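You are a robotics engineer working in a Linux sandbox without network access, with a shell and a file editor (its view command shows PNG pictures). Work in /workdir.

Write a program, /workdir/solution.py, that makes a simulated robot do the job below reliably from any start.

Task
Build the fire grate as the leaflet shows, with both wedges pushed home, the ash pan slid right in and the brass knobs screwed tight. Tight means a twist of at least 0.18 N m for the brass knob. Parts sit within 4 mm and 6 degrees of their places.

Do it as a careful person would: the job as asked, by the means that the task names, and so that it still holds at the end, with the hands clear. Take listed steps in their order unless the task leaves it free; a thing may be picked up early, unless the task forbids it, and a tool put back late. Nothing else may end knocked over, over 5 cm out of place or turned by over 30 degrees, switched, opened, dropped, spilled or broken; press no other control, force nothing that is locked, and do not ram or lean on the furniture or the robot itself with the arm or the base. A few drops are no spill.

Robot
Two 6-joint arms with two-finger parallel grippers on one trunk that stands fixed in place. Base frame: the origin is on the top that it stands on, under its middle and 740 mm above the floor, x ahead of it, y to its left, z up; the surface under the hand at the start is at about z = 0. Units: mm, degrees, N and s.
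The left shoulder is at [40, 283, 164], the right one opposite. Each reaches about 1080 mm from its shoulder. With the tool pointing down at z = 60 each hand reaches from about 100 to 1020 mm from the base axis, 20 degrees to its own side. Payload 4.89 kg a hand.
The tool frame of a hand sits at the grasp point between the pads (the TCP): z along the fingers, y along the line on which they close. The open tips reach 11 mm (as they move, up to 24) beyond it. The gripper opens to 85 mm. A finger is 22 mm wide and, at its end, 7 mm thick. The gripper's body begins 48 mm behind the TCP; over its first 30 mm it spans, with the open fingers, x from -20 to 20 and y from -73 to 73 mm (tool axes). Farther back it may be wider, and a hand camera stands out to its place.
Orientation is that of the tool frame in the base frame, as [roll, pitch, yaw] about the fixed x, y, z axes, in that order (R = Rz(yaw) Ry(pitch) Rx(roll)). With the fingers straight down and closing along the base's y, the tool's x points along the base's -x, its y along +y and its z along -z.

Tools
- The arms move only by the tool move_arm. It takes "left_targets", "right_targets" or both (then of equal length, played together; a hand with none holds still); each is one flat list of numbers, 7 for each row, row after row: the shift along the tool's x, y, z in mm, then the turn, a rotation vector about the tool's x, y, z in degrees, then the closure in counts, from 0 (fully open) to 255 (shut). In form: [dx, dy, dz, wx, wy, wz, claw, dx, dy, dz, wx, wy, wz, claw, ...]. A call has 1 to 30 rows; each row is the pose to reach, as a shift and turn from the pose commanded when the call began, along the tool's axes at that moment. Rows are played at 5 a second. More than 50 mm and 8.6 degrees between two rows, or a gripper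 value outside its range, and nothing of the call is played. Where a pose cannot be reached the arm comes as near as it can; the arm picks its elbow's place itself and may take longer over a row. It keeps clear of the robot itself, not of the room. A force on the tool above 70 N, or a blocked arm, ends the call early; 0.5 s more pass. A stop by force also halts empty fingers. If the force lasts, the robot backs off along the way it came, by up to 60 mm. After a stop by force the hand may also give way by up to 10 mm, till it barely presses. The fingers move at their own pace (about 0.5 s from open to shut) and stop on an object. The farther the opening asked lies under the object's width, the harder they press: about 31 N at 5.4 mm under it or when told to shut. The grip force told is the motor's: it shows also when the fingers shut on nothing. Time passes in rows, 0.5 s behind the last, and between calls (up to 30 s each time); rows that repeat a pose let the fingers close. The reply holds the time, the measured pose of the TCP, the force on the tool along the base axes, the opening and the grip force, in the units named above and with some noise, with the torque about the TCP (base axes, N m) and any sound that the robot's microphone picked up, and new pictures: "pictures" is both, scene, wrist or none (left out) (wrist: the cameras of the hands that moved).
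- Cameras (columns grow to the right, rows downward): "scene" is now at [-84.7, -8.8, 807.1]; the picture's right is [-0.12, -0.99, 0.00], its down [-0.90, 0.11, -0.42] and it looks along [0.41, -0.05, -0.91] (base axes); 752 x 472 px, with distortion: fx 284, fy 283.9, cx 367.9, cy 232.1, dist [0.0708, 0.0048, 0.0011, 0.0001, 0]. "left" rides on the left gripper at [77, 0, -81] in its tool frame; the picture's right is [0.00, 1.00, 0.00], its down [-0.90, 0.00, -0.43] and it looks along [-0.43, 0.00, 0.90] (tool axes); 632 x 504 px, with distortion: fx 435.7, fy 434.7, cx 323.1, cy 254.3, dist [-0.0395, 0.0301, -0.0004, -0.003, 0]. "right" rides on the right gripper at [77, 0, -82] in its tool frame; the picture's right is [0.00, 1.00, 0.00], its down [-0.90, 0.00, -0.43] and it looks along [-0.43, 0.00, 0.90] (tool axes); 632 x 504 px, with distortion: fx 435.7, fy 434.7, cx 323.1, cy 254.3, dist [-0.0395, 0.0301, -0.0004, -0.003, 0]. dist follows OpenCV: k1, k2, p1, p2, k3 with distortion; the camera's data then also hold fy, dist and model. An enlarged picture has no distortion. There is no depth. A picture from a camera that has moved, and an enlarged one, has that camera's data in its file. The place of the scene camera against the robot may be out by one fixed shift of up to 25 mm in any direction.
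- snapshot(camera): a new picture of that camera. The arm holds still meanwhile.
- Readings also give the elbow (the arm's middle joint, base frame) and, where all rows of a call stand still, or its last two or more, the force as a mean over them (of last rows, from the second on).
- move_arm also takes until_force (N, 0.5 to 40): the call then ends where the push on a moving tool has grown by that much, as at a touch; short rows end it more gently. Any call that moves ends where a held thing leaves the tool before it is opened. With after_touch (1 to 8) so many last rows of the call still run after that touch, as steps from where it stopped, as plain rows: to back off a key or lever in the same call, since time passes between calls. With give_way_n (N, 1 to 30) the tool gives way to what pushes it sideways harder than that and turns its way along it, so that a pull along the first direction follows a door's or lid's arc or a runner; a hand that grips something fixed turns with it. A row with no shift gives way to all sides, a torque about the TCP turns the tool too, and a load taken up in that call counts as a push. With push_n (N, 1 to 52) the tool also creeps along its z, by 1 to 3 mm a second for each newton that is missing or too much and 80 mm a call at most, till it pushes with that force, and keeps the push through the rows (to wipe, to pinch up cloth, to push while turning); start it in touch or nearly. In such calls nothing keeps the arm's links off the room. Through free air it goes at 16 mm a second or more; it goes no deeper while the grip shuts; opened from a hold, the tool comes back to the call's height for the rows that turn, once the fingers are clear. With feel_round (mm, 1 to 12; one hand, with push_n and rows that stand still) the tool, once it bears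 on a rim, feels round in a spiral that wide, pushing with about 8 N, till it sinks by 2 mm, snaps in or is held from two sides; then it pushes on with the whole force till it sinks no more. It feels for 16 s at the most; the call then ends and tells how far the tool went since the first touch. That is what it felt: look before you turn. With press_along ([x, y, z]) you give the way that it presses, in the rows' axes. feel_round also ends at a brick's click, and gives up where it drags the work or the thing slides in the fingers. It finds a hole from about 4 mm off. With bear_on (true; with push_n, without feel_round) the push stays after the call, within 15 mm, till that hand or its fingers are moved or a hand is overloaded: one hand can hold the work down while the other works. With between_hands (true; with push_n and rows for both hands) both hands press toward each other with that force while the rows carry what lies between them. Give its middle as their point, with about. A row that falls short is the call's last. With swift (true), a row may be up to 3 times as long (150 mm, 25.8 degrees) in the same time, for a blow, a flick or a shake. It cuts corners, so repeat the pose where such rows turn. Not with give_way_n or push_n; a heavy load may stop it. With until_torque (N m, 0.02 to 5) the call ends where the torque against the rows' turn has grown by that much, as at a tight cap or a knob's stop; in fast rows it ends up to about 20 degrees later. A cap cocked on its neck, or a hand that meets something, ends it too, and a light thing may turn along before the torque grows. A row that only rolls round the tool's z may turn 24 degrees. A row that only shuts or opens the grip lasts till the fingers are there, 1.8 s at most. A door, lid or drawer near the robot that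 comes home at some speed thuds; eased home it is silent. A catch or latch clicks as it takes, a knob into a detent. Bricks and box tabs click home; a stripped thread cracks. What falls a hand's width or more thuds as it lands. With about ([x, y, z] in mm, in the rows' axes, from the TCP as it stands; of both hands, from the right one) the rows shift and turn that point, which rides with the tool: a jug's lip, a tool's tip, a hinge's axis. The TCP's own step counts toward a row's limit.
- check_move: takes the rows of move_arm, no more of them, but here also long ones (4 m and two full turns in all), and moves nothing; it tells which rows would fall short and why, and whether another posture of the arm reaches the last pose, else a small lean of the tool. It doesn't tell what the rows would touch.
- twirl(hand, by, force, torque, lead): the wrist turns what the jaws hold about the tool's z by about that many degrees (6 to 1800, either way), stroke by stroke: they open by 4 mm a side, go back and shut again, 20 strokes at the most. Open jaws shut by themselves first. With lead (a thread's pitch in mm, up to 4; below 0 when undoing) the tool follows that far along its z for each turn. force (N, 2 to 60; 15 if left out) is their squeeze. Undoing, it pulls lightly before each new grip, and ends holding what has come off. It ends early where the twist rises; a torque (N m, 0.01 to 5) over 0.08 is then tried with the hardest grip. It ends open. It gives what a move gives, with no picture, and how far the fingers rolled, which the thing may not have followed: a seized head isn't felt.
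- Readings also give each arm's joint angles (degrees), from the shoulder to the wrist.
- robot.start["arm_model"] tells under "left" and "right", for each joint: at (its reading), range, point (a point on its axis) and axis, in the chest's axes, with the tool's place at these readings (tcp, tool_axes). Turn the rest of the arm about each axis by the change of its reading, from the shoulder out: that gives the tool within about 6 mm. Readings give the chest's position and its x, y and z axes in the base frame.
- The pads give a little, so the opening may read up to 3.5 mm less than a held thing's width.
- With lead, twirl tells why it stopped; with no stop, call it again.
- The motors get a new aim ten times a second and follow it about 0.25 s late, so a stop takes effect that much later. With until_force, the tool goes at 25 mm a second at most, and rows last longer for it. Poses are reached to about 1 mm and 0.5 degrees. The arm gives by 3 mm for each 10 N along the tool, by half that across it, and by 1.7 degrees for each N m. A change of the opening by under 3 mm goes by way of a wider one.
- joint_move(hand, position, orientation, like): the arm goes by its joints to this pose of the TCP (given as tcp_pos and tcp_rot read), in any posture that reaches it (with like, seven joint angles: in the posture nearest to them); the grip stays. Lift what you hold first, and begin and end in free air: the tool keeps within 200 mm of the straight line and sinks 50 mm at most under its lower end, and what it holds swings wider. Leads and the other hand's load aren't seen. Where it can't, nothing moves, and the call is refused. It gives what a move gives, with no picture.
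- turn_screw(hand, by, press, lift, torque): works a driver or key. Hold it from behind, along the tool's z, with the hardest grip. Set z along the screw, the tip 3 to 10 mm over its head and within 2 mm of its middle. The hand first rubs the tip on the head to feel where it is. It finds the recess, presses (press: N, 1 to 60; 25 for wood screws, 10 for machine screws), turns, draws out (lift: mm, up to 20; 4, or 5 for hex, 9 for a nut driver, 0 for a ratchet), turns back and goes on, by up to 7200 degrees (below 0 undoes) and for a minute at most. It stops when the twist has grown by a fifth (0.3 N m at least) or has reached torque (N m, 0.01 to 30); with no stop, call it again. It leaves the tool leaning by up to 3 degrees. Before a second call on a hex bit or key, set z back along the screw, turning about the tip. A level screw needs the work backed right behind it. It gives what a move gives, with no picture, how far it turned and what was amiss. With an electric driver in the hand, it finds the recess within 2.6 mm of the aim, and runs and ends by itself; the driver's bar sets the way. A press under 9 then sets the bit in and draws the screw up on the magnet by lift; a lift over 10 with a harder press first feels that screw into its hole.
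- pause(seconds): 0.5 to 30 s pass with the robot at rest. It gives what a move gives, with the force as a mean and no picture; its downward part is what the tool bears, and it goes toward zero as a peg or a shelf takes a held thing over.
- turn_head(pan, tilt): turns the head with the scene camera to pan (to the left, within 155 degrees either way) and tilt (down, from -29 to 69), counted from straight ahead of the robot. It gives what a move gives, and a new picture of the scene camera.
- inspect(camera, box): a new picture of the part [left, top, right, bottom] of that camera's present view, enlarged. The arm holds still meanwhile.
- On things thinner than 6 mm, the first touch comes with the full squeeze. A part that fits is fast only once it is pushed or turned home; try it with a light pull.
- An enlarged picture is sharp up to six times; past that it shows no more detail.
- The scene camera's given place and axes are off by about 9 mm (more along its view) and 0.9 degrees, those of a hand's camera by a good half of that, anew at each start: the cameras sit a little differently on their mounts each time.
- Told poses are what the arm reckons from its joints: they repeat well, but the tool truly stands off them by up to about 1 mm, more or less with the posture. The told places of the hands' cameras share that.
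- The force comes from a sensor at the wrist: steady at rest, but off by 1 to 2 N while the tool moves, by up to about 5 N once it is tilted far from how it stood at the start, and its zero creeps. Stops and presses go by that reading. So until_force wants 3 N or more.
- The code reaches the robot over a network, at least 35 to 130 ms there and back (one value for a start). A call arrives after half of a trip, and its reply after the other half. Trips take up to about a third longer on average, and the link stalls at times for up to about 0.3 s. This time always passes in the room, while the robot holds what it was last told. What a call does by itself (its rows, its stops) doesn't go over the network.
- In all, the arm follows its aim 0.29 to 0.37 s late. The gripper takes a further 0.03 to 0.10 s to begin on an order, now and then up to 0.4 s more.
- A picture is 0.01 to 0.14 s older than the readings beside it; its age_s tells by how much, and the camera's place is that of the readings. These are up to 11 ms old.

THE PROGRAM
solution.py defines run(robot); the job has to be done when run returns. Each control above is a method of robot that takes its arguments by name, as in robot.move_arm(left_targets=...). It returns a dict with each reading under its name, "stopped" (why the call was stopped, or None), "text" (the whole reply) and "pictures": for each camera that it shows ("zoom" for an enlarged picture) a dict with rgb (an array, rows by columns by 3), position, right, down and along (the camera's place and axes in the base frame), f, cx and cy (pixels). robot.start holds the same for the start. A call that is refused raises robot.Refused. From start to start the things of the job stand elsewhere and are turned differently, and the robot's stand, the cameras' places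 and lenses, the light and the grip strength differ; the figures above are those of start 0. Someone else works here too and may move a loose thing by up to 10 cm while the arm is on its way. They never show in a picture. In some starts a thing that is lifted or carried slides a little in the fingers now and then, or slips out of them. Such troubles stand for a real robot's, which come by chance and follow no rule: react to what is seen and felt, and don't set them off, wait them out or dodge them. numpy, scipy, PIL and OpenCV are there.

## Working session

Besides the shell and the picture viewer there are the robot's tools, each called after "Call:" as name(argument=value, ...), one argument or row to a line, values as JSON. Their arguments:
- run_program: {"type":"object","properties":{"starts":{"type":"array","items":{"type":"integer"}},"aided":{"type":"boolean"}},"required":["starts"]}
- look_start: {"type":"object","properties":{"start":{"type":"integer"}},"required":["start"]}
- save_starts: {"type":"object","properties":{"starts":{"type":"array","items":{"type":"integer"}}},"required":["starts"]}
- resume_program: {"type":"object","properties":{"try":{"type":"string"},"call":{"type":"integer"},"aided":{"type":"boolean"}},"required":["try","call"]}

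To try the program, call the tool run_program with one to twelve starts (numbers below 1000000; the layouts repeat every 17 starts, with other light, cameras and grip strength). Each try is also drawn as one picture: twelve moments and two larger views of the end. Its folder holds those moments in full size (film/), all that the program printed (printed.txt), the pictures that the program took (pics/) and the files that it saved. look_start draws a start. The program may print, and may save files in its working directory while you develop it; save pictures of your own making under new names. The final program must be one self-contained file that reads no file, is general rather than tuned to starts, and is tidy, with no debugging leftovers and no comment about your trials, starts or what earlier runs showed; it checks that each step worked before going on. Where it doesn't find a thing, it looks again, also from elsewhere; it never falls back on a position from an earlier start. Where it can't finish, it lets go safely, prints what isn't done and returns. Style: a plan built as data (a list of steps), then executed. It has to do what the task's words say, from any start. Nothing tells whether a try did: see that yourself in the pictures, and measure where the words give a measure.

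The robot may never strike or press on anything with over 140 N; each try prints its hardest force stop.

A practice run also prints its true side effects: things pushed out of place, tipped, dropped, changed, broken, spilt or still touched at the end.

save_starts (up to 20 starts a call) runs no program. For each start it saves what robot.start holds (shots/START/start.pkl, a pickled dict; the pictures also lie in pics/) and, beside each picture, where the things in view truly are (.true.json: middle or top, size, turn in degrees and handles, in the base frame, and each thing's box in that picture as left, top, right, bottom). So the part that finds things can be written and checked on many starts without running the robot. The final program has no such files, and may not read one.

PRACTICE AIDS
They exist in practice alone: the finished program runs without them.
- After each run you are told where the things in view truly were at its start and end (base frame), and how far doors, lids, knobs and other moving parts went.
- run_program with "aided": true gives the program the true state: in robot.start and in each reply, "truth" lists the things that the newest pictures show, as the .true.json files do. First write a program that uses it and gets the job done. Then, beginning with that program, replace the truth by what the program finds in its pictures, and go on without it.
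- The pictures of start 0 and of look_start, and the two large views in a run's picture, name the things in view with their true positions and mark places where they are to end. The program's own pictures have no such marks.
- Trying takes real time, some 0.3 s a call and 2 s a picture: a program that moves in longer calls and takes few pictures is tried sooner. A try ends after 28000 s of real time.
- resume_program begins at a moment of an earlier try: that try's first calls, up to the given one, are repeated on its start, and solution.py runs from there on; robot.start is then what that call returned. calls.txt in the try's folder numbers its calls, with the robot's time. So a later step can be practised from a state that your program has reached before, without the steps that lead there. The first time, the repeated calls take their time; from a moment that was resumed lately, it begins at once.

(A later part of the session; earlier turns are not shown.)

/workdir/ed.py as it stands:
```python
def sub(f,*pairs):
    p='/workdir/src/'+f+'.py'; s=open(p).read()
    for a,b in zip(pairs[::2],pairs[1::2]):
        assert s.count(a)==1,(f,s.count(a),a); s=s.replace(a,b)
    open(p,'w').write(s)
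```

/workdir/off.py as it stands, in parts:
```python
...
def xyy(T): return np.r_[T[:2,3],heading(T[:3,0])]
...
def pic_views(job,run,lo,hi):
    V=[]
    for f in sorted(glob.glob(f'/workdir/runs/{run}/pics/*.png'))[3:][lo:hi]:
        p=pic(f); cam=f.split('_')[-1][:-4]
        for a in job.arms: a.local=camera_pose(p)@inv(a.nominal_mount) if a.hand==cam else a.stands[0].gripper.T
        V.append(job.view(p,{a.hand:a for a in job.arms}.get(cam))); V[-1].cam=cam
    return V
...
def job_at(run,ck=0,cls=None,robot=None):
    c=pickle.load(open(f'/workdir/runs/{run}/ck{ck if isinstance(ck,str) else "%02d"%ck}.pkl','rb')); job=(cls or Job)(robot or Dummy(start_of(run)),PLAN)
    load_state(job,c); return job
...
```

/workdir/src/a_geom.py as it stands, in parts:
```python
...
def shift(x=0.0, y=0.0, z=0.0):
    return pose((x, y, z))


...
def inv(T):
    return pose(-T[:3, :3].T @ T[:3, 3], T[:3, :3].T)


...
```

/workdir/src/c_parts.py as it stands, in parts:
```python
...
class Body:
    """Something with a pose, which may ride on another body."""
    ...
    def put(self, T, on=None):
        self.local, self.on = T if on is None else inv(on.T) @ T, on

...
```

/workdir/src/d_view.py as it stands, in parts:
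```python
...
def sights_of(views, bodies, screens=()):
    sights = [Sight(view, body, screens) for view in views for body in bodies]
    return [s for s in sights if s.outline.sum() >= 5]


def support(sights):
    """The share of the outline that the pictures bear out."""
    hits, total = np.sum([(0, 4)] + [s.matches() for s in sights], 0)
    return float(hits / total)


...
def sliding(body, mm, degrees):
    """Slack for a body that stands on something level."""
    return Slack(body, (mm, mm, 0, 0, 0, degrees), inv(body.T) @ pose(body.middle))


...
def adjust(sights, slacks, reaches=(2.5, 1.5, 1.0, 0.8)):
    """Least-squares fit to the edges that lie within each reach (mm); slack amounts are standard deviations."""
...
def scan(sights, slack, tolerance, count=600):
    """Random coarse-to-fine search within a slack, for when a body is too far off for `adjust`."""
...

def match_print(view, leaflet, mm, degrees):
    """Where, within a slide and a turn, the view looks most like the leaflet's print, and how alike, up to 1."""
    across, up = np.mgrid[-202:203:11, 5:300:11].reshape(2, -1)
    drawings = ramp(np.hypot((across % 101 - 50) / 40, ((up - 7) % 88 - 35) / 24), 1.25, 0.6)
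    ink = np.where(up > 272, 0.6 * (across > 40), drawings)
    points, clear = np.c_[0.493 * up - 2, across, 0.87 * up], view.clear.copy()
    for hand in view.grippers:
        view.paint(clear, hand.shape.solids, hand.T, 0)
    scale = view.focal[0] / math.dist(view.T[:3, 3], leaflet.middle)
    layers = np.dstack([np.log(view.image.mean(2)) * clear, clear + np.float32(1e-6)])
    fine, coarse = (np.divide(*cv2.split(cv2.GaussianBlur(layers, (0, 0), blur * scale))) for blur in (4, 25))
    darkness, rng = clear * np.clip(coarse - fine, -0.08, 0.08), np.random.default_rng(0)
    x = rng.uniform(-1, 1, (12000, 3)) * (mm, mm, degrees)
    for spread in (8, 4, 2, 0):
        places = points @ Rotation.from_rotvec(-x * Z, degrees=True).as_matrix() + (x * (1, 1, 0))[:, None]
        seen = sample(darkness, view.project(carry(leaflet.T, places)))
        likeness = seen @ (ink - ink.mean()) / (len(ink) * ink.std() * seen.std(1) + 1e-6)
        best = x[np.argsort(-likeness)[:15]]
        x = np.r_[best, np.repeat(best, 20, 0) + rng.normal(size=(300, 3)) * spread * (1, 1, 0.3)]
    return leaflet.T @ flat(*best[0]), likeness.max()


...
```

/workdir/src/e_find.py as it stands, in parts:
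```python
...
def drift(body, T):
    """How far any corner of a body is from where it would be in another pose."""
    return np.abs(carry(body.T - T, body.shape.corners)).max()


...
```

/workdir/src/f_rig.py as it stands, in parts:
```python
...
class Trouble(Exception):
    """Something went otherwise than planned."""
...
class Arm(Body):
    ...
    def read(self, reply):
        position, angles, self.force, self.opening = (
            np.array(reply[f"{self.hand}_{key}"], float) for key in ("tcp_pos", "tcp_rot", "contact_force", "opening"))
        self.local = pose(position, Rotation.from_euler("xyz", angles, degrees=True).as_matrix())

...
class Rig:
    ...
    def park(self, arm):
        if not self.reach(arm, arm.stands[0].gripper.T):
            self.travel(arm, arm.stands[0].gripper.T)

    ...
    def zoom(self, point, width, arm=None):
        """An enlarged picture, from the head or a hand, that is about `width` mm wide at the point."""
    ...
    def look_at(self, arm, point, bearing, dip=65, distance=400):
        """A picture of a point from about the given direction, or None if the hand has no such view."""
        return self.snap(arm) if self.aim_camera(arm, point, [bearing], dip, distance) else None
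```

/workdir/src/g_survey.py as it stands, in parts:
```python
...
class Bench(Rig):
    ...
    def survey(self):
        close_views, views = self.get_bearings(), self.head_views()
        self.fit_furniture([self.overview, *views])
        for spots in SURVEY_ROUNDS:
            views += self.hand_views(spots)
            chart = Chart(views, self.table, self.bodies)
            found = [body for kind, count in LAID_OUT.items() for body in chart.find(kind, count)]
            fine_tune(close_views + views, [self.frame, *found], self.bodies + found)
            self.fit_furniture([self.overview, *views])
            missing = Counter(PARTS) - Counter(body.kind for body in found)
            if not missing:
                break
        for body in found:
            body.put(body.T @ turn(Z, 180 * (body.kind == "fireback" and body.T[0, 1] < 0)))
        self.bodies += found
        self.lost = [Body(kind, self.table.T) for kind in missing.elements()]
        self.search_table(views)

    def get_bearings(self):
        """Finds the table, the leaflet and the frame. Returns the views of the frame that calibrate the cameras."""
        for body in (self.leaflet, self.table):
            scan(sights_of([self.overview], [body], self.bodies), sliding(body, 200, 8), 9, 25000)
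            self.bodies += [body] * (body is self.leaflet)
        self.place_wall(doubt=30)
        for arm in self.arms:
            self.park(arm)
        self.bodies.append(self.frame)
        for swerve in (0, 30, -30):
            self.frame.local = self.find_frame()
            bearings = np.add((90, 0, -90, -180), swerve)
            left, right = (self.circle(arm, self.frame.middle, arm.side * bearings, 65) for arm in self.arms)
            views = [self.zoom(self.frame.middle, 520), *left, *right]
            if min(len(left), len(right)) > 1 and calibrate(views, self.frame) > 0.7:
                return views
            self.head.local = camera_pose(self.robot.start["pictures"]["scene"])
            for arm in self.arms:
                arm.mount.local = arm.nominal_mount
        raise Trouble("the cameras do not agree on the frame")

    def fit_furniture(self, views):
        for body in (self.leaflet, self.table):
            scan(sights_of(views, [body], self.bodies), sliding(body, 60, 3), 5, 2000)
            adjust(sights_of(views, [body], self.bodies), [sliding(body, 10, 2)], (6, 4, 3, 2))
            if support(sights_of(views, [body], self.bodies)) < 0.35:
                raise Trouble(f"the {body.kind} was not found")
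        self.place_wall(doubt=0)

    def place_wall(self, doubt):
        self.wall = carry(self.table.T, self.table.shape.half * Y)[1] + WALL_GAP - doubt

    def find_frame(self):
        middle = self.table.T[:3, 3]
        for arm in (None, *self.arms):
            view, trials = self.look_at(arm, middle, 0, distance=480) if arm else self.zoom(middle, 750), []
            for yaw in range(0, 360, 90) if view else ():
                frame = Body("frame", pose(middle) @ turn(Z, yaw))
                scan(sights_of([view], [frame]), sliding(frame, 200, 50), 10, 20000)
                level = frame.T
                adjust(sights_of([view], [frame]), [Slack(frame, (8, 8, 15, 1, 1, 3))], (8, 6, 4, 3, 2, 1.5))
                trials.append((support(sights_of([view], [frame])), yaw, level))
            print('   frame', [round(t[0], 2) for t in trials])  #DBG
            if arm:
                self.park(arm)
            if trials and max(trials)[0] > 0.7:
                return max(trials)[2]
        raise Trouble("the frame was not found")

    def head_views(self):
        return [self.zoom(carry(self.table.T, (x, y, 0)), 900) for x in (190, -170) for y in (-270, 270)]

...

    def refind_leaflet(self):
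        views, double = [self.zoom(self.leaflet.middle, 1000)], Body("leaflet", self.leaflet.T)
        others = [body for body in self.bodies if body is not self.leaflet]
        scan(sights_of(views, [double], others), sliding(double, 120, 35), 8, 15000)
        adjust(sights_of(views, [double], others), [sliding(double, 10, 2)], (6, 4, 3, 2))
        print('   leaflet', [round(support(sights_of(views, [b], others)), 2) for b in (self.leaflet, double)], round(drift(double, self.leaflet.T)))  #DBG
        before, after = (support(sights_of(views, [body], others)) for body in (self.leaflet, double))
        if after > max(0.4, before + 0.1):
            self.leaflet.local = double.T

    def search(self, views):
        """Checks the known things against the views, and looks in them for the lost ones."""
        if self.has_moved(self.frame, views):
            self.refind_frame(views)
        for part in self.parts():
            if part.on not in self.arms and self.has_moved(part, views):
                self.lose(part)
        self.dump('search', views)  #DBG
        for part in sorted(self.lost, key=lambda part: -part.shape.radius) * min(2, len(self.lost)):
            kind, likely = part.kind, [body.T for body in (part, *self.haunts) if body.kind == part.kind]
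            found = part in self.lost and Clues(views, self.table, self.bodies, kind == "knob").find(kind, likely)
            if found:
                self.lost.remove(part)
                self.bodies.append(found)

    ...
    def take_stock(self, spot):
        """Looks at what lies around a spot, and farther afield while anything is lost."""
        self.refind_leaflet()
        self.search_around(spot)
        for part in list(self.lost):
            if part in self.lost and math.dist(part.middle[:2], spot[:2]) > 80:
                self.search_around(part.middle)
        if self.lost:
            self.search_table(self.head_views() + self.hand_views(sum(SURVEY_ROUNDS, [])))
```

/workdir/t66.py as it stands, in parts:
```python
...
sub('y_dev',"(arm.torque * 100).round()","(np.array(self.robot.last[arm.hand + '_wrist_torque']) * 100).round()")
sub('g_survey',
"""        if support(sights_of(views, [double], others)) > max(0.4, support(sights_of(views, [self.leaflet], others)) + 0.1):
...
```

```bash
cd /workdir; cat > t.py <<'E'
from ed import sub
sub('g_survey','''        close_views, views = self.get_bearings(), self.head_views()
        self.fit_furniture''','''        close_views, views = self.get_bearings(), self.head_views()
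        if not self.find_leaflet():
            raise Trouble("the leaflet was not found")
        self.fit_furniture''',
'''        for body in (self.leaflet, self.table):
            scan(sights_of([self.overview], [body], self.bodies), sliding(body, 200, 8), 9, 25000)
            self.bodies += [body] * (body is self.leaflet)
''','''        self.leaflet.local, _ = match_print(self.overview, self.leaflet)
        self.bodies.append(self.leaflet)
        scan(sights_of([self.overview], [self.table], self.bodies), sliding(self.table, 200, 8), 9, 25000)
''',
'''        for body in (self.leaflet, self.table):
            scan(sights_of(views, [body], self.bodies), sliding(body, 60, 3), 5, 2000)
            adjust(sights_of(views, [body], self.bodies), [sliding(body, 10, 2)], (6, 4, 3, 2))
            if support(sights_of(views, [body], self.bodies)) < 0.35:
                raise Trouble(f"the {body.kind} was not found")
        self.place_wall(doubt=0)
''','''        for body, doubt in ((self.leaflet, 10), (self.table, 70)):
            scan(sights_of(views, [body], self.bodies), sliding(body, doubt, 3), 5, 2500)
            adjust(sights_of(views, [body], self.bodies), [sliding(body, 10, 2)], (6, 4, 3, 2))
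        sure = support(sights_of(views, [self.table], self.bodies)) > 0.35
        self.place_wall(doubt=0 if sure else 30)
''',
'''    def find_frame(self):''','''    def find_leaflet(self):
        """Looks for the leaflet's print from the head, and failing that from the hands. True if it was seen."""
        middle = self.leaflet.middle
        for arm in (None, *self.arms):
            view = self.look_at(arm, middle, 0, 40, 520) if arm else self.zoom(middle, 1100)
            place, likeness = match_print(view, self.leaflet) if view else (None, 0)
            print('   leaflet', round(likeness, 2), view and round(drift(self.leaflet, place)))  #DBG
            if arm:
                self.park(arm)
            if likeness > 0.55:
                self.leaflet.put(place if drift(self.leaflet, place) > 12 else self.leaflet.T)
                return True
        return False

    def find_frame(self):''',
'''        self.refind_leaflet()
''','''        self.find_leaflet()
''')
s=open('src/g_survey.py').read()
a=s.index('    def refind_leaflet'); b=s.index('    def search(self')
open('src/g_survey.py','w').write(s[:a]+s[b:])
sub('d_view','def match_print(view, leaflet, mm, degrees):\n    """Where, within a slide and a turn, the view looks most like the leaflet\'s print, and how alike, up to 1."""',
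'def match_print(view, leaflet):\n    """The pose near the leaflet\'s in which its title and twelve drawings match the view best, and how well, up to 1."""','(mm, mm, degrees)\n    for spread','(200, 200, 30)\n    for spread')
E
python3 t.py; grep -n "def drift" -A4 src/e_find.py; cat > t76.py <<'E'
from off import *
for f in sorted(glob.glob('runs/02[0-3]*/ck00.pkl')):
    run=f.split('/')[1]
    j=job_at(run,0); old=j.leaflet.T; j.overview.mount=j.head
    V=pic_views(j,run,0,15); Zs=[v for v in V if v.cam=='zoom'][-4:]
    j.leaflet.local,r=match_print(j.overview,Body('leaflet',shift(550))); a=xyy(inv(old)@j.leaflet.T); d=drift(j.leaflet,old)
    j.fit_furniture([j.overview,*Zs])
    print(run,'%.2f'%r,a,round(d),xyy(inv(old)@j.leaflet.T),'table %.2f'%support(sights_of([j.overview,*Zs],[j.table],j.bodies)))
E
python3 t76.py
```

```text
54:def drift(body, T):
55-    """How far any corner of a body is from where it would be in another pose."""
56-    return np.abs(carry(body.T - T, body.shape.corners)).max()
57-
58-
020_start34 0.69 [ 7.6 -4.1  0.3] 9 [ 0.5 -0.3 -0.1] table 0.60
020_start35 0.68 [ 8.1 -1.4  0.9] 12 [ 0.2  0.8 -0.1] table 0.71
020_start36 0.71 [ 8.6 -0.6  0.3] 10 [ 0.7  0.7 -0.3] table 0.61
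020_start37 0.71 [ 8.7 -5.4  1.2] 13 [0.9 0.5 0. ] table 0.69
020_start38 0.66 [ 8.2 -2.4  0.5] 10 [ 0.3  0.5 -0. ] table 0.68
020_start40 0.69 [ 6.7 -2.1  0.5] 9 [ 0.3  1.4 -0.1] table 0.64
020_start41 0.69 [ 8.  -2.2  1.1] 12 [ 0.6 -0.1 -0. ] table 0.65
020_start43 0.74 [ 7.6 -2.1  0.5] 10 [ 0.8  0.6 -0.2] table 0.54
020_start45 0.71 [ 7.8 -3.5  0.7] 10 [ 0.3 -0.6 -0.2] table 0.59
020_start47 0.70 [ 9.7 -3.2  1.2] 14 [1.1 0.4 0.2] table 0.64
020_start48 0.72 [ 7.8 -2.2  0.8] 11 [1.  0.9 0.1] table 0.68
020_start50 0.70 [ 7.7 -0.7  0.4] 9 [ 0.5 -0.5 -0.1] table 0.62
021_start51 0.69 [ 7.9 -2.8  0.3] 9 [ 0.2  0.6 -0.1] table 0.62
021_start52 0.70 [ 7.8 -3.6  0.8] 11 [0.2 0.3 0. ] table 0.62
021_start55 0.67 [-113.4  -16.3    0.6] 116 [-121.1  -14.1   -0.1] table 0.61
021_start56 0.72 [ 7.9 -4.1  1.1] 12 [0.7 0.7 0.1] table 0.58
021_start57 0.69 [ 7.4 -3.1  0.4] 9 [ 0.2  1.1 -0.1] table 0.60
021_start59 0.69 [ 8.1 -3.1  1. ] 12 [ 0.6  1.2 -0.1] table 0.65
021_start61 0.70 [ 8.4 -0.7  0.7] 11 [ 0.5  1.  -0.2] table 0.66
021_start63 0.72 [ 7.6 -1.7  0.9] 11 [ 0.5  0.9 -0. ] table 0.57
021_start64 0.70 [ 7.1 -4.   0.8] 10 [ 0.2 -0.  -0.1] table 0.65
021_start66 0.67 [ 8.7 -1.3  0.5] 11 [1.  0.6 0.1] table 0.68
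022_start68 0.69 [8.3 0.9 0.9] 12 [ 0.1  0.4 -0.1] table 0.67
022_start69 0.69 [7.5 0.1 0.4] 9 [ 0.1  0.7 -0.2] table 0.55
022_start70 0.69 [ 8.8 -0.6  0.2] 9 [ 0.6  1.4 -0.2] table 0.68
022_start71 0.72 [ 9.2 -5.   1.2] 14 [ 0.9  0.6 -0. ] table 0.68
022_start72 0.68 [-112.1   -4.3    1.2] 117 [-119.4   -0.3    0.1] table 0.68
022_start73 0.71 [ 8.7 -3.2  0.6] 11 [ 1.   0.7 -0.1] table 0.60
022_start74 0.71 [ 7.7 -2.4  0.8] 11 [ 0.2  1.2 -0. ] table 0.64
022_start75 0.65 [ 7.6 -0.1  1. ] 11 [ 0.3  0.7 -0.1] table 0.73
022_start76 0.71 [ 7.9 -2.9  0.9] 11 [0.8 1.  0. ] table 0.62
022_start93 0.69 [ 9.5 -0.5  0.9] 13 [1.6 0.8 0.1] table 0.55
023_start69 0.69 [7.5 0.1 0.4] 9 [0.4 0.6 0.1] table 0.74
```

```bash
cd /workdir; cat src/h_plan.py
```

```text
# ---------------------------------------------------------------------------
# Choosing a hand and a grasp
# ---------------------------------------------------------------------------

# A place to pinch a part: the fingers close along the y of `at`, and their tips go `depth` beyond it.
Pinch = namedtuple("Pinch", "at width depth cost")
# `take` and `hold` are the tool's pose in the part's axes before and after the fingers have closed.
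# A part is only fitted with a steady grasp.
Grasp = namedtuple("Grasp", "take hold width steady cost")
# The poses of a part on its way to somewhere, the first of them in free air.
Way = namedtuple("Way", "poses cost")
Move = namedtuple("Move", "part arm grasp opening lift way cost")

ENDWISE, EDGEWISE = turn(Z, 90), turn(X, 90)


def pinches(width, depth, places, facing=np.eye(4)):
    return [Pinch(shift(x, y, z) @ facing, width, depth, cost) for x, y, z, cost in places]


def along(offsets, z, per_mm, cost=0.0):
    return [(x, 0, z, cost + per_mm * abs(x)) for x in sorted({s * x for x in offsets for s in (-1, 1)})]


PINCHES = {
    "bar": (pinches(11.8, 6, along((0, 12, 23, 34, 45), 10, 0.03)) + pinches(11.8, 12, along((71,), 30, 0.07))
            + pinches(11.8, 1, along((0, 23), 10, 0.03, 1.5))),
    "keeper": pinches(22.6, 4, along((0, 15.5, 31, 46.5), 4, 0.08)),
    "wedge": pinches(13.4, 6, [(-2, 0, 9, 0)]),
    "fireback": pinches(5, 10, along((0, 20), 64, 0.08)) + pinches(5, 0, along((0, 20), 64, 0.08, 1.5)),
    "pan": pinches(14, 10, [(0, -73.3, 14, 0)], ENDWISE),
    "post": pinches(11.6, 14, [(0, 0, 88, 0)]) + pinches(11.6, 14, [(0, 0, 88, 0)], ENDWISE),
    "plain rail": pinches(11.4, 5, along((0, 15.5, 46.5), 6, 0.08)),
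    "twisted rail": pinches(11, 3, along((0, 15, 30), 3, 0.08)),
    "knob": [Pinch(flat(0, 0, yaw, 20.4), 28, depth, cost)
             for yaw in range(0, 180, 30) for depth, cost in ((12, 0), (7, 2))],
}
# Pinches that only serve to get a part out of an awkward place or pose.
MAKESHIFTS = {
    "bar": (pinches(14.6, 5, along((33, 45), 7.3, 0.05), EDGEWISE)
            + pinches(9.6, 5, along((0, 14), 9.8, 0, 2), EDGEWISE)),
    "keeper": pinches(22.6, 4, along((75, 100), 4, 0.08)) + pinches(8, 8, along((0, 35), 4, 0), EDGEWISE),
    "wedge": pinches(5.2, 4, [(30, 0, 4.5, 1)]) + pinches(10.7, 4, [(30, 0, 5.3, 1)], EDGEWISE),
    "fireback": pinches(77, 4, along((99,), 38.4, 0), EDGEWISE),
    "pan": pinches(3, 10, [(0, 58.9, 16, 2)]),
    "post": [Pinch(flat(0, 0, yaw, z), width, 5, cost) for yaw in (0, 90)
             for z, width, cost in ((40, 11.6, 1), (75, 11.6, 1), (14, 11.6, 3), (121, 5.8, 4))],
    "plain rail": pinches(11.4, 5, along((77.5, 95), 6, 0.08)) + pinches(10.5, 5, along((0, 35), 5.8, 0), EDGEWISE),
    "twisted rail": pinches(8.2, 6, along((73, 95), 6, 0.05)) + pinches(11, 6, along((0, 30), 6, 0), EDGEWISE),
    "knob": [Pinch(flat(0, 0, yaw, -4), 17.8, 7, 0) for yaw in range(0, 180, 30)],
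}
PITCHES = sorted(range(-165, 181, 15), key=abs)
ROLLS = {"bar": (0, -10, 10, -20, 20),
         **dict.fromkeys(("keeper", "wedge", "post", "plain rail", "twisted rail"), (0, -15, 15, -28, 28))}
ROLLING = ("post", "knob")
HELD_SQUARELY = ("knob", "twisted rail")
PAD = 11.0
APPROACH, RETREAT, ELBOW_ROOM = 75, 80, 50
# How far a part is lifted straight up, and then back along the fingers.
LIFTS = ((30, 30), (30, 10), (85, 10), (18, 10), (8, 5))
BASE_ROOM = 116


def squaring(part):
    """The turn about its own axis that closing fingers give to a part that can roll."""
    return turn(Z, heading(part.T[2]) if part.kind in ROLLING and abs(part.T[2, 2]) < 0.9 else 0)


def grasps(part):
    """The ways to take hold of a part as it lies, the best first."""
    spin = squaring(part)
    T, found, proper = part.T @ spin, [], PINCHES[part.kind]
    for (index, pinch), pitch, roll in product(enumerate(proper + MAKESHIFTS.get(part.kind, [])), PITCHES,
                                               ROLLS.get(part.kind, (0,))):
        square = pinch.at @ turn(Y, pitch)
        slope, cant, upright, height = (T @ square)[2]
        lean = math.degrees(math.acos(np.clip(upright, -1, 1)))
        if lean < 50:
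            height -= 1.5 + (pinch.width / 2 + 11) * abs(cant + math.sin(math.radians(roll)))
            edge = PAD * (np.clip(height / (pinch.depth * upright + PAD * abs(slope)), 0.2, 1) if lean > 25 else 1)
            depth = min(pinch.depth, (height - edge * abs(slope)) / upright)
            cost = pinch.cost + 0.05 * lean + 0.25 * abs(roll) + 0.3 * (pinch.depth - depth) - 2 * min(depth, 0)
            steady = index < len(proper) and (roll == 0 or part.kind == "bar")
            steady &= pitch == 0 or part.kind not in HELD_SQUARELY
            for flip in (0, 180) if depth > -2 else ():
                tool = flat(np.sign(slope) * (PAD - edge), 0, flip, finger_reach(pinch.width) - depth) @ DOWN
                found.append(Grasp(spin @ square @ turn(X, roll) @ tool, square @ tool, pinch.width, steady, cost))
    return sorted(found, key=lambda grasp: grasp.cost)


def second_grasps(kind, hold, width):
    """The good grasps that are left for the other hand while one holds a part."""
    fingers = gripper(hold, width + 10)
    for grasp in free_grasps(kind):
        if -0.8 < hold[:3, 2] @ grasp.take[:3, 2] < 0.5 and all(
                separation(gripper(grasp.take @ shift(z=-back), grasp.width + play), fingers, 5) > 4.5
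                for back, play in ((0, 0), (0, 22), (25, 22), (APPROACH, 22))):
            yield grasp


@lru_cache(maxsize=None)
def free_grasps(kind):
    return [grasp for grasp in grasps(Body(kind, shift(z=100))) if grasp.steady and grasp.cost < 2.4]


def lifting(tool, lift):
    return [pose(offset) @ tool for offset in lift]


def stepped(poses, step):
    """The poses, with others between them at about the given spacing."""
    shares = [np.arange(0, 1, step / (gap(A, B)[0] + 1)) for A, B in zip(poses, poses[1:])]
    return [between(A, B, share) for A, B, each in zip(poses, poses[1:], shares) for share in each] + [poses[-1]]


class Planner(Bench):
    def __init__(self, robot):
        super().__init__(robot)
        self.failed = []

    def room_for(self, arm, postures, part=None):
        room = 10.0
        for posture in postures:
            room = self.clearance(posture, arm.other.base, [part], room) if room > 0 else room
        return room

    def lifts(self, part, tool):
        """Series of shifts that bring a part up; one that lies by an arm's base is first drawn out from there."""
        offsets = np.vstack([(carry(part.T, part.shape.cloud) - arm.kinematics.root) * (1, 1, 0) for arm in self.arms])
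        nearest = offsets[np.linalg.norm(offsets, axis=1).argmin()]
        out = BASE_ROOM * unit(nearest) - nearest
        sidelong = [(up * Z, up * Z + out, 45 * Z + out) for up in (12, 24) if out @ nearest > 0]
        return sidelong + [(up * Z, up * Z - back * tool[:3, 2]) for up, back in LIFTS]

    def weigh(self, part, arm, grasp, ways):
        """The best move with this hand and grasp, or None. Without any ways, the part is only lifted."""
        tool, width, load = part.T @ grasp.take, grasp.width, (part.kind, inv(grasp.hold))
        failures = [gap(T, tool) for other, T in self.failed if other is arm]
        if arm.kinematics.joints(tool) is None or sum(distance < 60 for distance, _ in failures) > 1:
            return None
        if separation(gripper(part.T @ grasp.hold, width + 2), part, 1) < 0:
            return None
        for play in (22, 14, 9, 5):
            taking = [Posture(arm, tool @ shift(z=-back), width + play) for back in (0, 12, 25, 50, APPROACH)]
            room = self.room_for(arm, taking, part)
            if room > play / 4:
                break
        if room < 0.7 or separation(taking[0].gripper, part, 1) < 0:
            return None
        for lift in self.lifts(part, tool):
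            lifted = [Posture(arm, T, width, load) for T in lifting(tool, lift)]
            if self.room_for(arm, lifted[1:], part) > 4:
                break
        else:
            return None
        cost = grasp.cost + 2 / room + 5 / play + 3 * sum(sum(failure) < 25 for failure in failures)
        move, best = Move(part, arm, grasp, min(OPEN, width + play), lift, None, cost), None
        for way in ways or [Way([lifted[-1].bodies[1].T], 0)]:
            tools = [P @ grasp.hold for P in way.poses]
            if best and best.cost < cost + way.cost + 0.5 or any(arm.kinematics.joints(T) is None for T in tools):
                continue
            placing = [Posture(arm, tools[-1], width + 6), *(Posture(arm, T, width) for T in stepped(tools, 20)),
                       Posture(arm, tools[0], width, load), Posture(arm, tools[-1] @ shift(z=-RETREAT), width + 6)]
            room = min(self.room_for(arm, placing, part), 8 * placing[0].gripper.lowest, 8 * taking[0].gripper.lowest)
            stand = room > 0.7 and next(self.stands_clear_of(arm.other, taking + lifted), None)
            if stand and any(self.stands_clear_of(arm.other, placing)):
                stretch = sum(max(0, 50 - p.q[2]) + 3 * max(0, p.q[0] - 50) for p in (taking[0], placing[0]))
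                total = (cost + way.cost + 2 / room + 0.05 * stretch + 0.002 * abs(taking[0].q[5] - placing[0].q[5])
                         + 0.004 * (taking[0].q[0] + placing[0].q[0]) + (stand is not arm.other.stands[0]))
                if best is None or total < best.cost:
                    best = move._replace(way=way, cost=total)
        return best

    def choose(self, parts, ways, steady=True):
        """The best move that brings one of the parts along one of the ways, or None."""
        best = None
        for part in parts:
            for grasp, arm in product(grasps(part), self.arms):
                if best and best.cost < grasp.cost + 1.5:
                    break
                move = self.weigh(part, arm, grasp, ways) if grasp.steady or not steady else None
                if move and (best is None or move.cost < best.cost):
                    best = move
        return best

    # Passing a part from hand to hand

    def meeting_poses(self, giver, hold, take):
        """Poses for a part at which both hands point about equally far down, preferably not over the frame."""
        up, sideways = -unit(hold[:3, 2] + take[:3, 2]), giver.side * unit(take[:3, 2] - hold[:3, 2])
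        axes = pose((hold[:3, 3] + take[:3, 3]) / 2, np.c_[np.cross(sideways, up), sideways, up])
        spots = sorted(product((300, 400, 500), (-260, -130, 0, 130, 260), (0, -30, 30), (130, 230)),
                       key=lambda s: s[3] + abs(s[2]) - min(250, math.dist(s[:2], self.frame.middle[:2])))
        return [flat(*spot) @ inv(axes) for spot in spots]

    def meeting(self, part, giver, hold, width, ways):
        """Where a hand can hold out a part, and the other hand's move from there; or None."""
        taker, found, before = giver.other, None, (part.local, part.on)
        for grasp in takewhile(lambda _: not found, second_grasps(part.kind, hold, width)):
            approach = [grasp.take @ shift(z=-back) for back in (0, 25, APPROACH, 2 * APPROACH)]
            for T in self.meeting_poses(giver, hold, grasp.take):
                giving = Posture(giver, T @ hold, width, (part.kind, inv(hold)))
                leaving = Posture(giver, T @ hold @ shift(z=-RETREAT), width + 10)
                if min(self.clearance(p, taker.base, [part]) for p in (giving, leaving)) > 15 and all(
                        self.clearance(p, giving.balls, [part]) > 10 and self.clearance(giving, p.balls, [part]) > 10
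                        for p in (Posture(taker, T @ each, grasp.width + 22) for each in approach)):
                    part.put(T)
                    move = self.weigh(part, taker, grasp, ways)
                    found = move and (T, move)
                    break
        part.local, part.on = before
        return found

    def choose_giver(self, parts, ways):
        """A move that lifts one of the parts so that the other hand can take it along one of the ways, or None."""
        for part in parts:
            moves = (self.weigh(part, arm, grasp, []) for grasp in grasps(part)
                     if any(second_grasps(part.kind, grasp.hold, grasp.width)) for arm in self.arms)
            for move in sorted(islice(filter(None, moves), 24), key=lambda move: move.cost):
                if self.meeting(part, move.arm, move.grasp.hold, move.grasp.width, ways):
                    return move
        return None

    # Setting a part aside

    def free_spots(self, part, shunned=(), upright=True):
        """Ways to set a part down on the bare table, within easy reach; upright, or else as it lies."""
        rest = (np.eye(4) if upright else pose(R=part.T[:3, :3]) @ squaring(part)) @ pose(-part.shape.middle)
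        rest = raised(rest, -Body(part.kind, rest).lowest)
        berths = {**{body: 20 for body in self.bodies if body is not part}, **dict.fromkeys(shunned, ELBOW_ROOM)}
        spots = sorted(product(range(170, 640, 35), range(-490, 491, 35)),
                       key=lambda p: math.hypot(p[0] - 380, 0.6 * p[1]) + 0.3 * math.dist(p, part.middle[:2]))
        ways, taken = [], []
        for spot, yaw in product(spots, (0, 90, 45, 135)):
            trial = Body(part.kind, flat(*spot, yaw) @ rest)
            corners = carry(inv(self.table.T) @ trial.T, trial.shape.corners)
            if (len(taken) < 14 and all(math.dist(spot, other) > 90 or yaw != turned for other, turned in taken)
                    and np.all(np.abs(corners[:, :2]) < self.table.shape.half[:2] - 40)
                    and all(separation(trial, other, mm) >= mm for other, mm in berths.items())
                    and self.handy(trial, part)):
                taken.append((spot, yaw))
                for T in (trial.T, flat(*spot, yaw + 180) @ rest):
                    ways.append(Way([raised(T, 60), raised(T, 20), T], 0.1 * len(taken)))
        if not ways:
            raise Trouble(f"there is no free spot for the {part.kind}")
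        return ways

    def handy(self, trial, part):
        """Whether a hand could take the part by its best grasp, if it lay as `trial` does."""
        return any(self.room_for(arm, [Posture(arm, trial.T @ grasp.take, grasp.width + 14)], part) > 4
                   for grasp in grasps(trial)[:2] for arm in self.arms)
```

```bash
cd /workdir; cat src/i_hands.py
```

```text
# ---------------------------------------------------------------------------
# Taking, passing and putting down
# ---------------------------------------------------------------------------

EMPTY = 1.0
# How far a part can roll and yaw between the pads, which flat faces cannot.
WOBBLE = {"twisted rail": (25, 8), "pan": (10, 3)}
TOPPLING = ("post", "fireback")


class Handler(Planner):
    def __init__(self, robot):
        super().__init__(robot)
        self.current = self.frame
        self.taken_from = None

    def open_wide(self, arm):
        """Takes the fingers out of the camera's way, if there is room."""
        if arm.jaws < OPEN and self.clearance(Posture(arm, arm.T, OPEN), arm.other.posture().whole) > 3:
            self.set_jaws(arm, OPEN)

    def hover(self, move):
        part, arm, grasp = move[:3]
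        self.tell(move)  #DBG
        self.current, tool = part, part.T @ grasp.take
        lifted = [Posture(arm, T, grasp.width, (part.kind, inv(grasp.hold))) for T in lifting(tool, move.lift)]
        if self.room_for(arm, [Posture(arm, tool @ shift(z=-APPROACH), OPEN)]) < 5:
            self.set_jaws(arm, move.opening)
        self.travel(arm, tool @ shift(z=-APPROACH), [Posture(arm, tool, move.opening), *lifted])

    def refit_part(self, part, views):
        """Corrects the place of a part that lies still."""
        before = part.local
        share = settle(sights_of(views, [part], self.bodies), sliding(part, 3, 5))
        if share < CERTAIN:
            part.local = before
            share = refit(views, [part], self.bodies, 8, 8)
        self.note('look', views, [part], round(share, 2), untwist(inv(before) @ part.local))  #DBG
        if share < BORNE_OUT:
            part.local = before
            if sum(s.matches()[1] for s in sights_of(views, [part], self.bodies)) > 15:
                raise Trouble(f"the {part.kind} is not where it was")

    def grip(self, move):
        part, arm, grasp = move[:3]
        tool, arm.jaws = part.T @ grasp.take, move.opening
        self.follow(arm, [tool @ shift(z=-42)], pace=0.5)
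        self.touch(arm, tool, 6, step=5)
        self.say(arm, 'down', untwist(inv(tool) @ arm.T))  #DBG
        if gap(arm.T, tool)[0] > 2.5:
            raise Trouble(f"the fingers met something on their way to the {part.kind}")
        self.set_jaws(arm, 0)
        if abs(arm.opening - grasp.width) > 4 or arm.opening < EMPTY:
            raise Trouble(f"the fingers closed to {arm.opening:.1f} mm on the {part.kind}")
        x, _, z = (inv(arm.T) @ tool)[:3, 3]
        part.local, part.on, arm.held = shift(x, 0, z) @ inv(grasp.hold), arm, part

    def take(self, move):
        """Grips and lifts a part, and looks whether one that is held far from its middle has sagged."""
        part, arm, grasp = move[:3]
        self.failed.append((arm, part.T @ grasp.take))
        self.hover(move)
        self.refit_part(part, [self.snap(arm)])
        self.grip(move)
        self.taken_from = part.T
        self.haunts.append(Body(part.kind, part.T))
        stopped = self.play(arm, stepped([arm.aim, *lifting(arm.aim, move.lift)], 6), until_force=16)["stopped"]
        if stopped:
            raise Trouble(f"the {part.kind} did not come up ({stopped})")
        self.failed.pop()
        self.say(arm, 'lifted')  #DBG
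        if math.dist(part.middle[:2], arm.T[:2, 3]) > 42:
            self.measure_grip(arm, [self.snap(arm), self.zoom(part.middle, 450)], BORNE_OUT)

    def measure_grip(self, arm, views, least):
        """Measures how the held part sits in the fingers, allowing for a slide. False if it is not seen there."""
        part, fits, (roll, yaw) = arm.held, [], WOBBLE.get(arm.held.kind, (0, 0))
        before, pads = part.local, inv(part.local) @ shift(z=finger_reach(arm.opening) - 6)
        for doubt, (mm, degrees) in enumerate(((0, 0), (12, 20), (35, 100))):
            if doubt < 2 or max(fits)[0] < 0.7:
                part.local = before
                if doubt:
                    slide = Slack(part, (mm, 0, mm, roll, degrees, yaw), pads)
                    scan(sights_of(views, [part], self.bodies), slide, 2.5 * doubt, 125 * degrees + 500 * roll)
                sights = sights_of(views, [part], self.bodies)
                adjust(sights, [Slack(part, (1, 0.5, 1, 0.5 + roll / 10, 2, 0.5 + yaw / 10), pads)])
                fits.append((support(sights) - 0.05 * doubt, doubt, part.local))
        share, _, part.local = max(fits)
        self.note('grip', views, [part, self.frame], [round(float(f[0]), 2) for f in fits], untwist(inv(pads) @ inv(before) @ part.local @ pads))  #DBG
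        if share < least:
            part.local = before
        return share >= least

    def check_grip(self, arm, views):
        if arm.opening < EMPTY or not self.measure_grip(arm, views, 0.52):
            raise Trouble(f"the {arm.held.kind} is not seen in the fingers")

    def release(self, arm):
        arm.held = self.taken_from = None
        self.set_jaws(arm, float(arm.opening) + 7)
        self.follow(arm, [self.withdrawn(arm, RETREAT)], pace=0.7)
        self.open_wide(arm)

    def let_go(self, arm, on=None):
        arm.held.put(arm.held.T, on)
        self.release(arm)

    def put_down(self, arm, places):
        """Leaves the held part in the first of these resting poses where the hand has room. False if there is none."""
        part = arm.held
        for place in places:
            tool = place @ inv(part.local)
            down, above = Posture(arm, tool, arm.opening + 6), raised(tool, 55)
            if min(self.room_for(arm, [down, arm.posture(above)]), down.gripper.lowest + 3) > 0:
                self.travel(arm, above, [arm.posture(tool)])
                self.touch(arm, raised(tool, -4), 6, step=5)
                self.let_go(arm)
                part.put(place)
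                return True
        return False

    def hand_over(self, first, ways):
        """Lifts a part with one hand and takes it with the other. Returns the other hand's move."""
        part, giver, taker = first.part, first.arm, first.arm.other
        self.take(first)
        for _ in range(3):
            meeting = self.meeting(part, giver, inv(part.local), first.grasp.width, ways)
            if not meeting:
                break
            offer, move = meeting
            self.tell(move)  #DBG
            self.travel(giver, offer @ inv(part.local))
            if not self.reach(taker, offer @ move.grasp.take @ shift(z=-2 * APPROACH)):
                break
            self.check_grip(giver, [self.snap(giver), self.snap(taker), self.zoom(part.middle, 350)])
            if max(np.divide(gap(part.T @ move.grasp.take, offer @ move.grasp.take), (15, 10))) < 1:
                self.grip(move)
                self.release(giver)
                return move
        raise Trouble(f"the {part.kind} cannot be passed to the other hand")

    def pick_up(self, parts, ways, steady=True, pass_upright=True):
        """Gets one of the parts into a hand that can bring it along one of the ways. Returns the move, or None."""
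        move = self.choose(parts, ways, steady)
        if move:
            self.take(move)
            return move
        first = self.choose_giver([part for part in parts if pass_upright or part.T[2, 2] < 0.9], ways)
        return first and self.hand_over(first, ways)

    def shift_aside(self, part, shunned=()):
        """Moves a part to a free spot where it is easy to take, upright if that can be done. False if no hand can."""
        for upright, allowed in ((True, part.kind not in TOPPLING), (False, part.T[2, 2] < 0.9)):
            ways = self.free_spots(part, shunned, upright) if allowed else []
            move = ways and self.pick_up([part], ways, steady=False)
            if move:
                if not self.put_down(move.arm, [way.poses[-1] for way in (move.way, *ways)]):
                    raise Trouble(f"there is no room to put the {part.kind} down")
                self.search_around(part.middle)
                return True
        return False

    # After trouble

    def unload(self, arm):
        """Leaves the held part where it rests, or else puts it back, on a free spot or, at worst, straight down."""
        part = arm.held
        self.set_jaws(arm, 0)
        if arm.opening < EMPTY:
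            arm.held = None
            self.lose(part)
            return
        if min(part.lowest, separation(part, self.frame, 9)) > 3:
            places = [self.taken_from] * (self.taken_from is not None) + [w.poses[-1] for w in self.free_spots(part)]
            if self.put_down(arm, places):
                return
            while not self.touch(arm, raised(arm.aim, -60), 5, step=5) and arm.T[2, 3] > 0:
                pass
        self.let_go(arm)

    def free_hands(self):
        """Leaves both hands empty and parked."""
        for arm in sorted(self.arms, key=lambda arm: arm.held is not None):
            if arm.held:
                self.unload(arm)
            elif arm.T[2, 3] < 70 or self.clearance(arm.posture(), arm.other.posture().whole) < 12:
                self.set_jaws(arm, max(arm.jaws, float(arm.opening) + 7 * (arm.jaws == 0)))
                self.touch(arm, self.withdrawn(arm, 60), 12, step=5)
        for arm in sorted(self.arms, key=lambda arm: -arm.T[2, 3]):
            self.park(arm)
            self.open_wide(arm)
```

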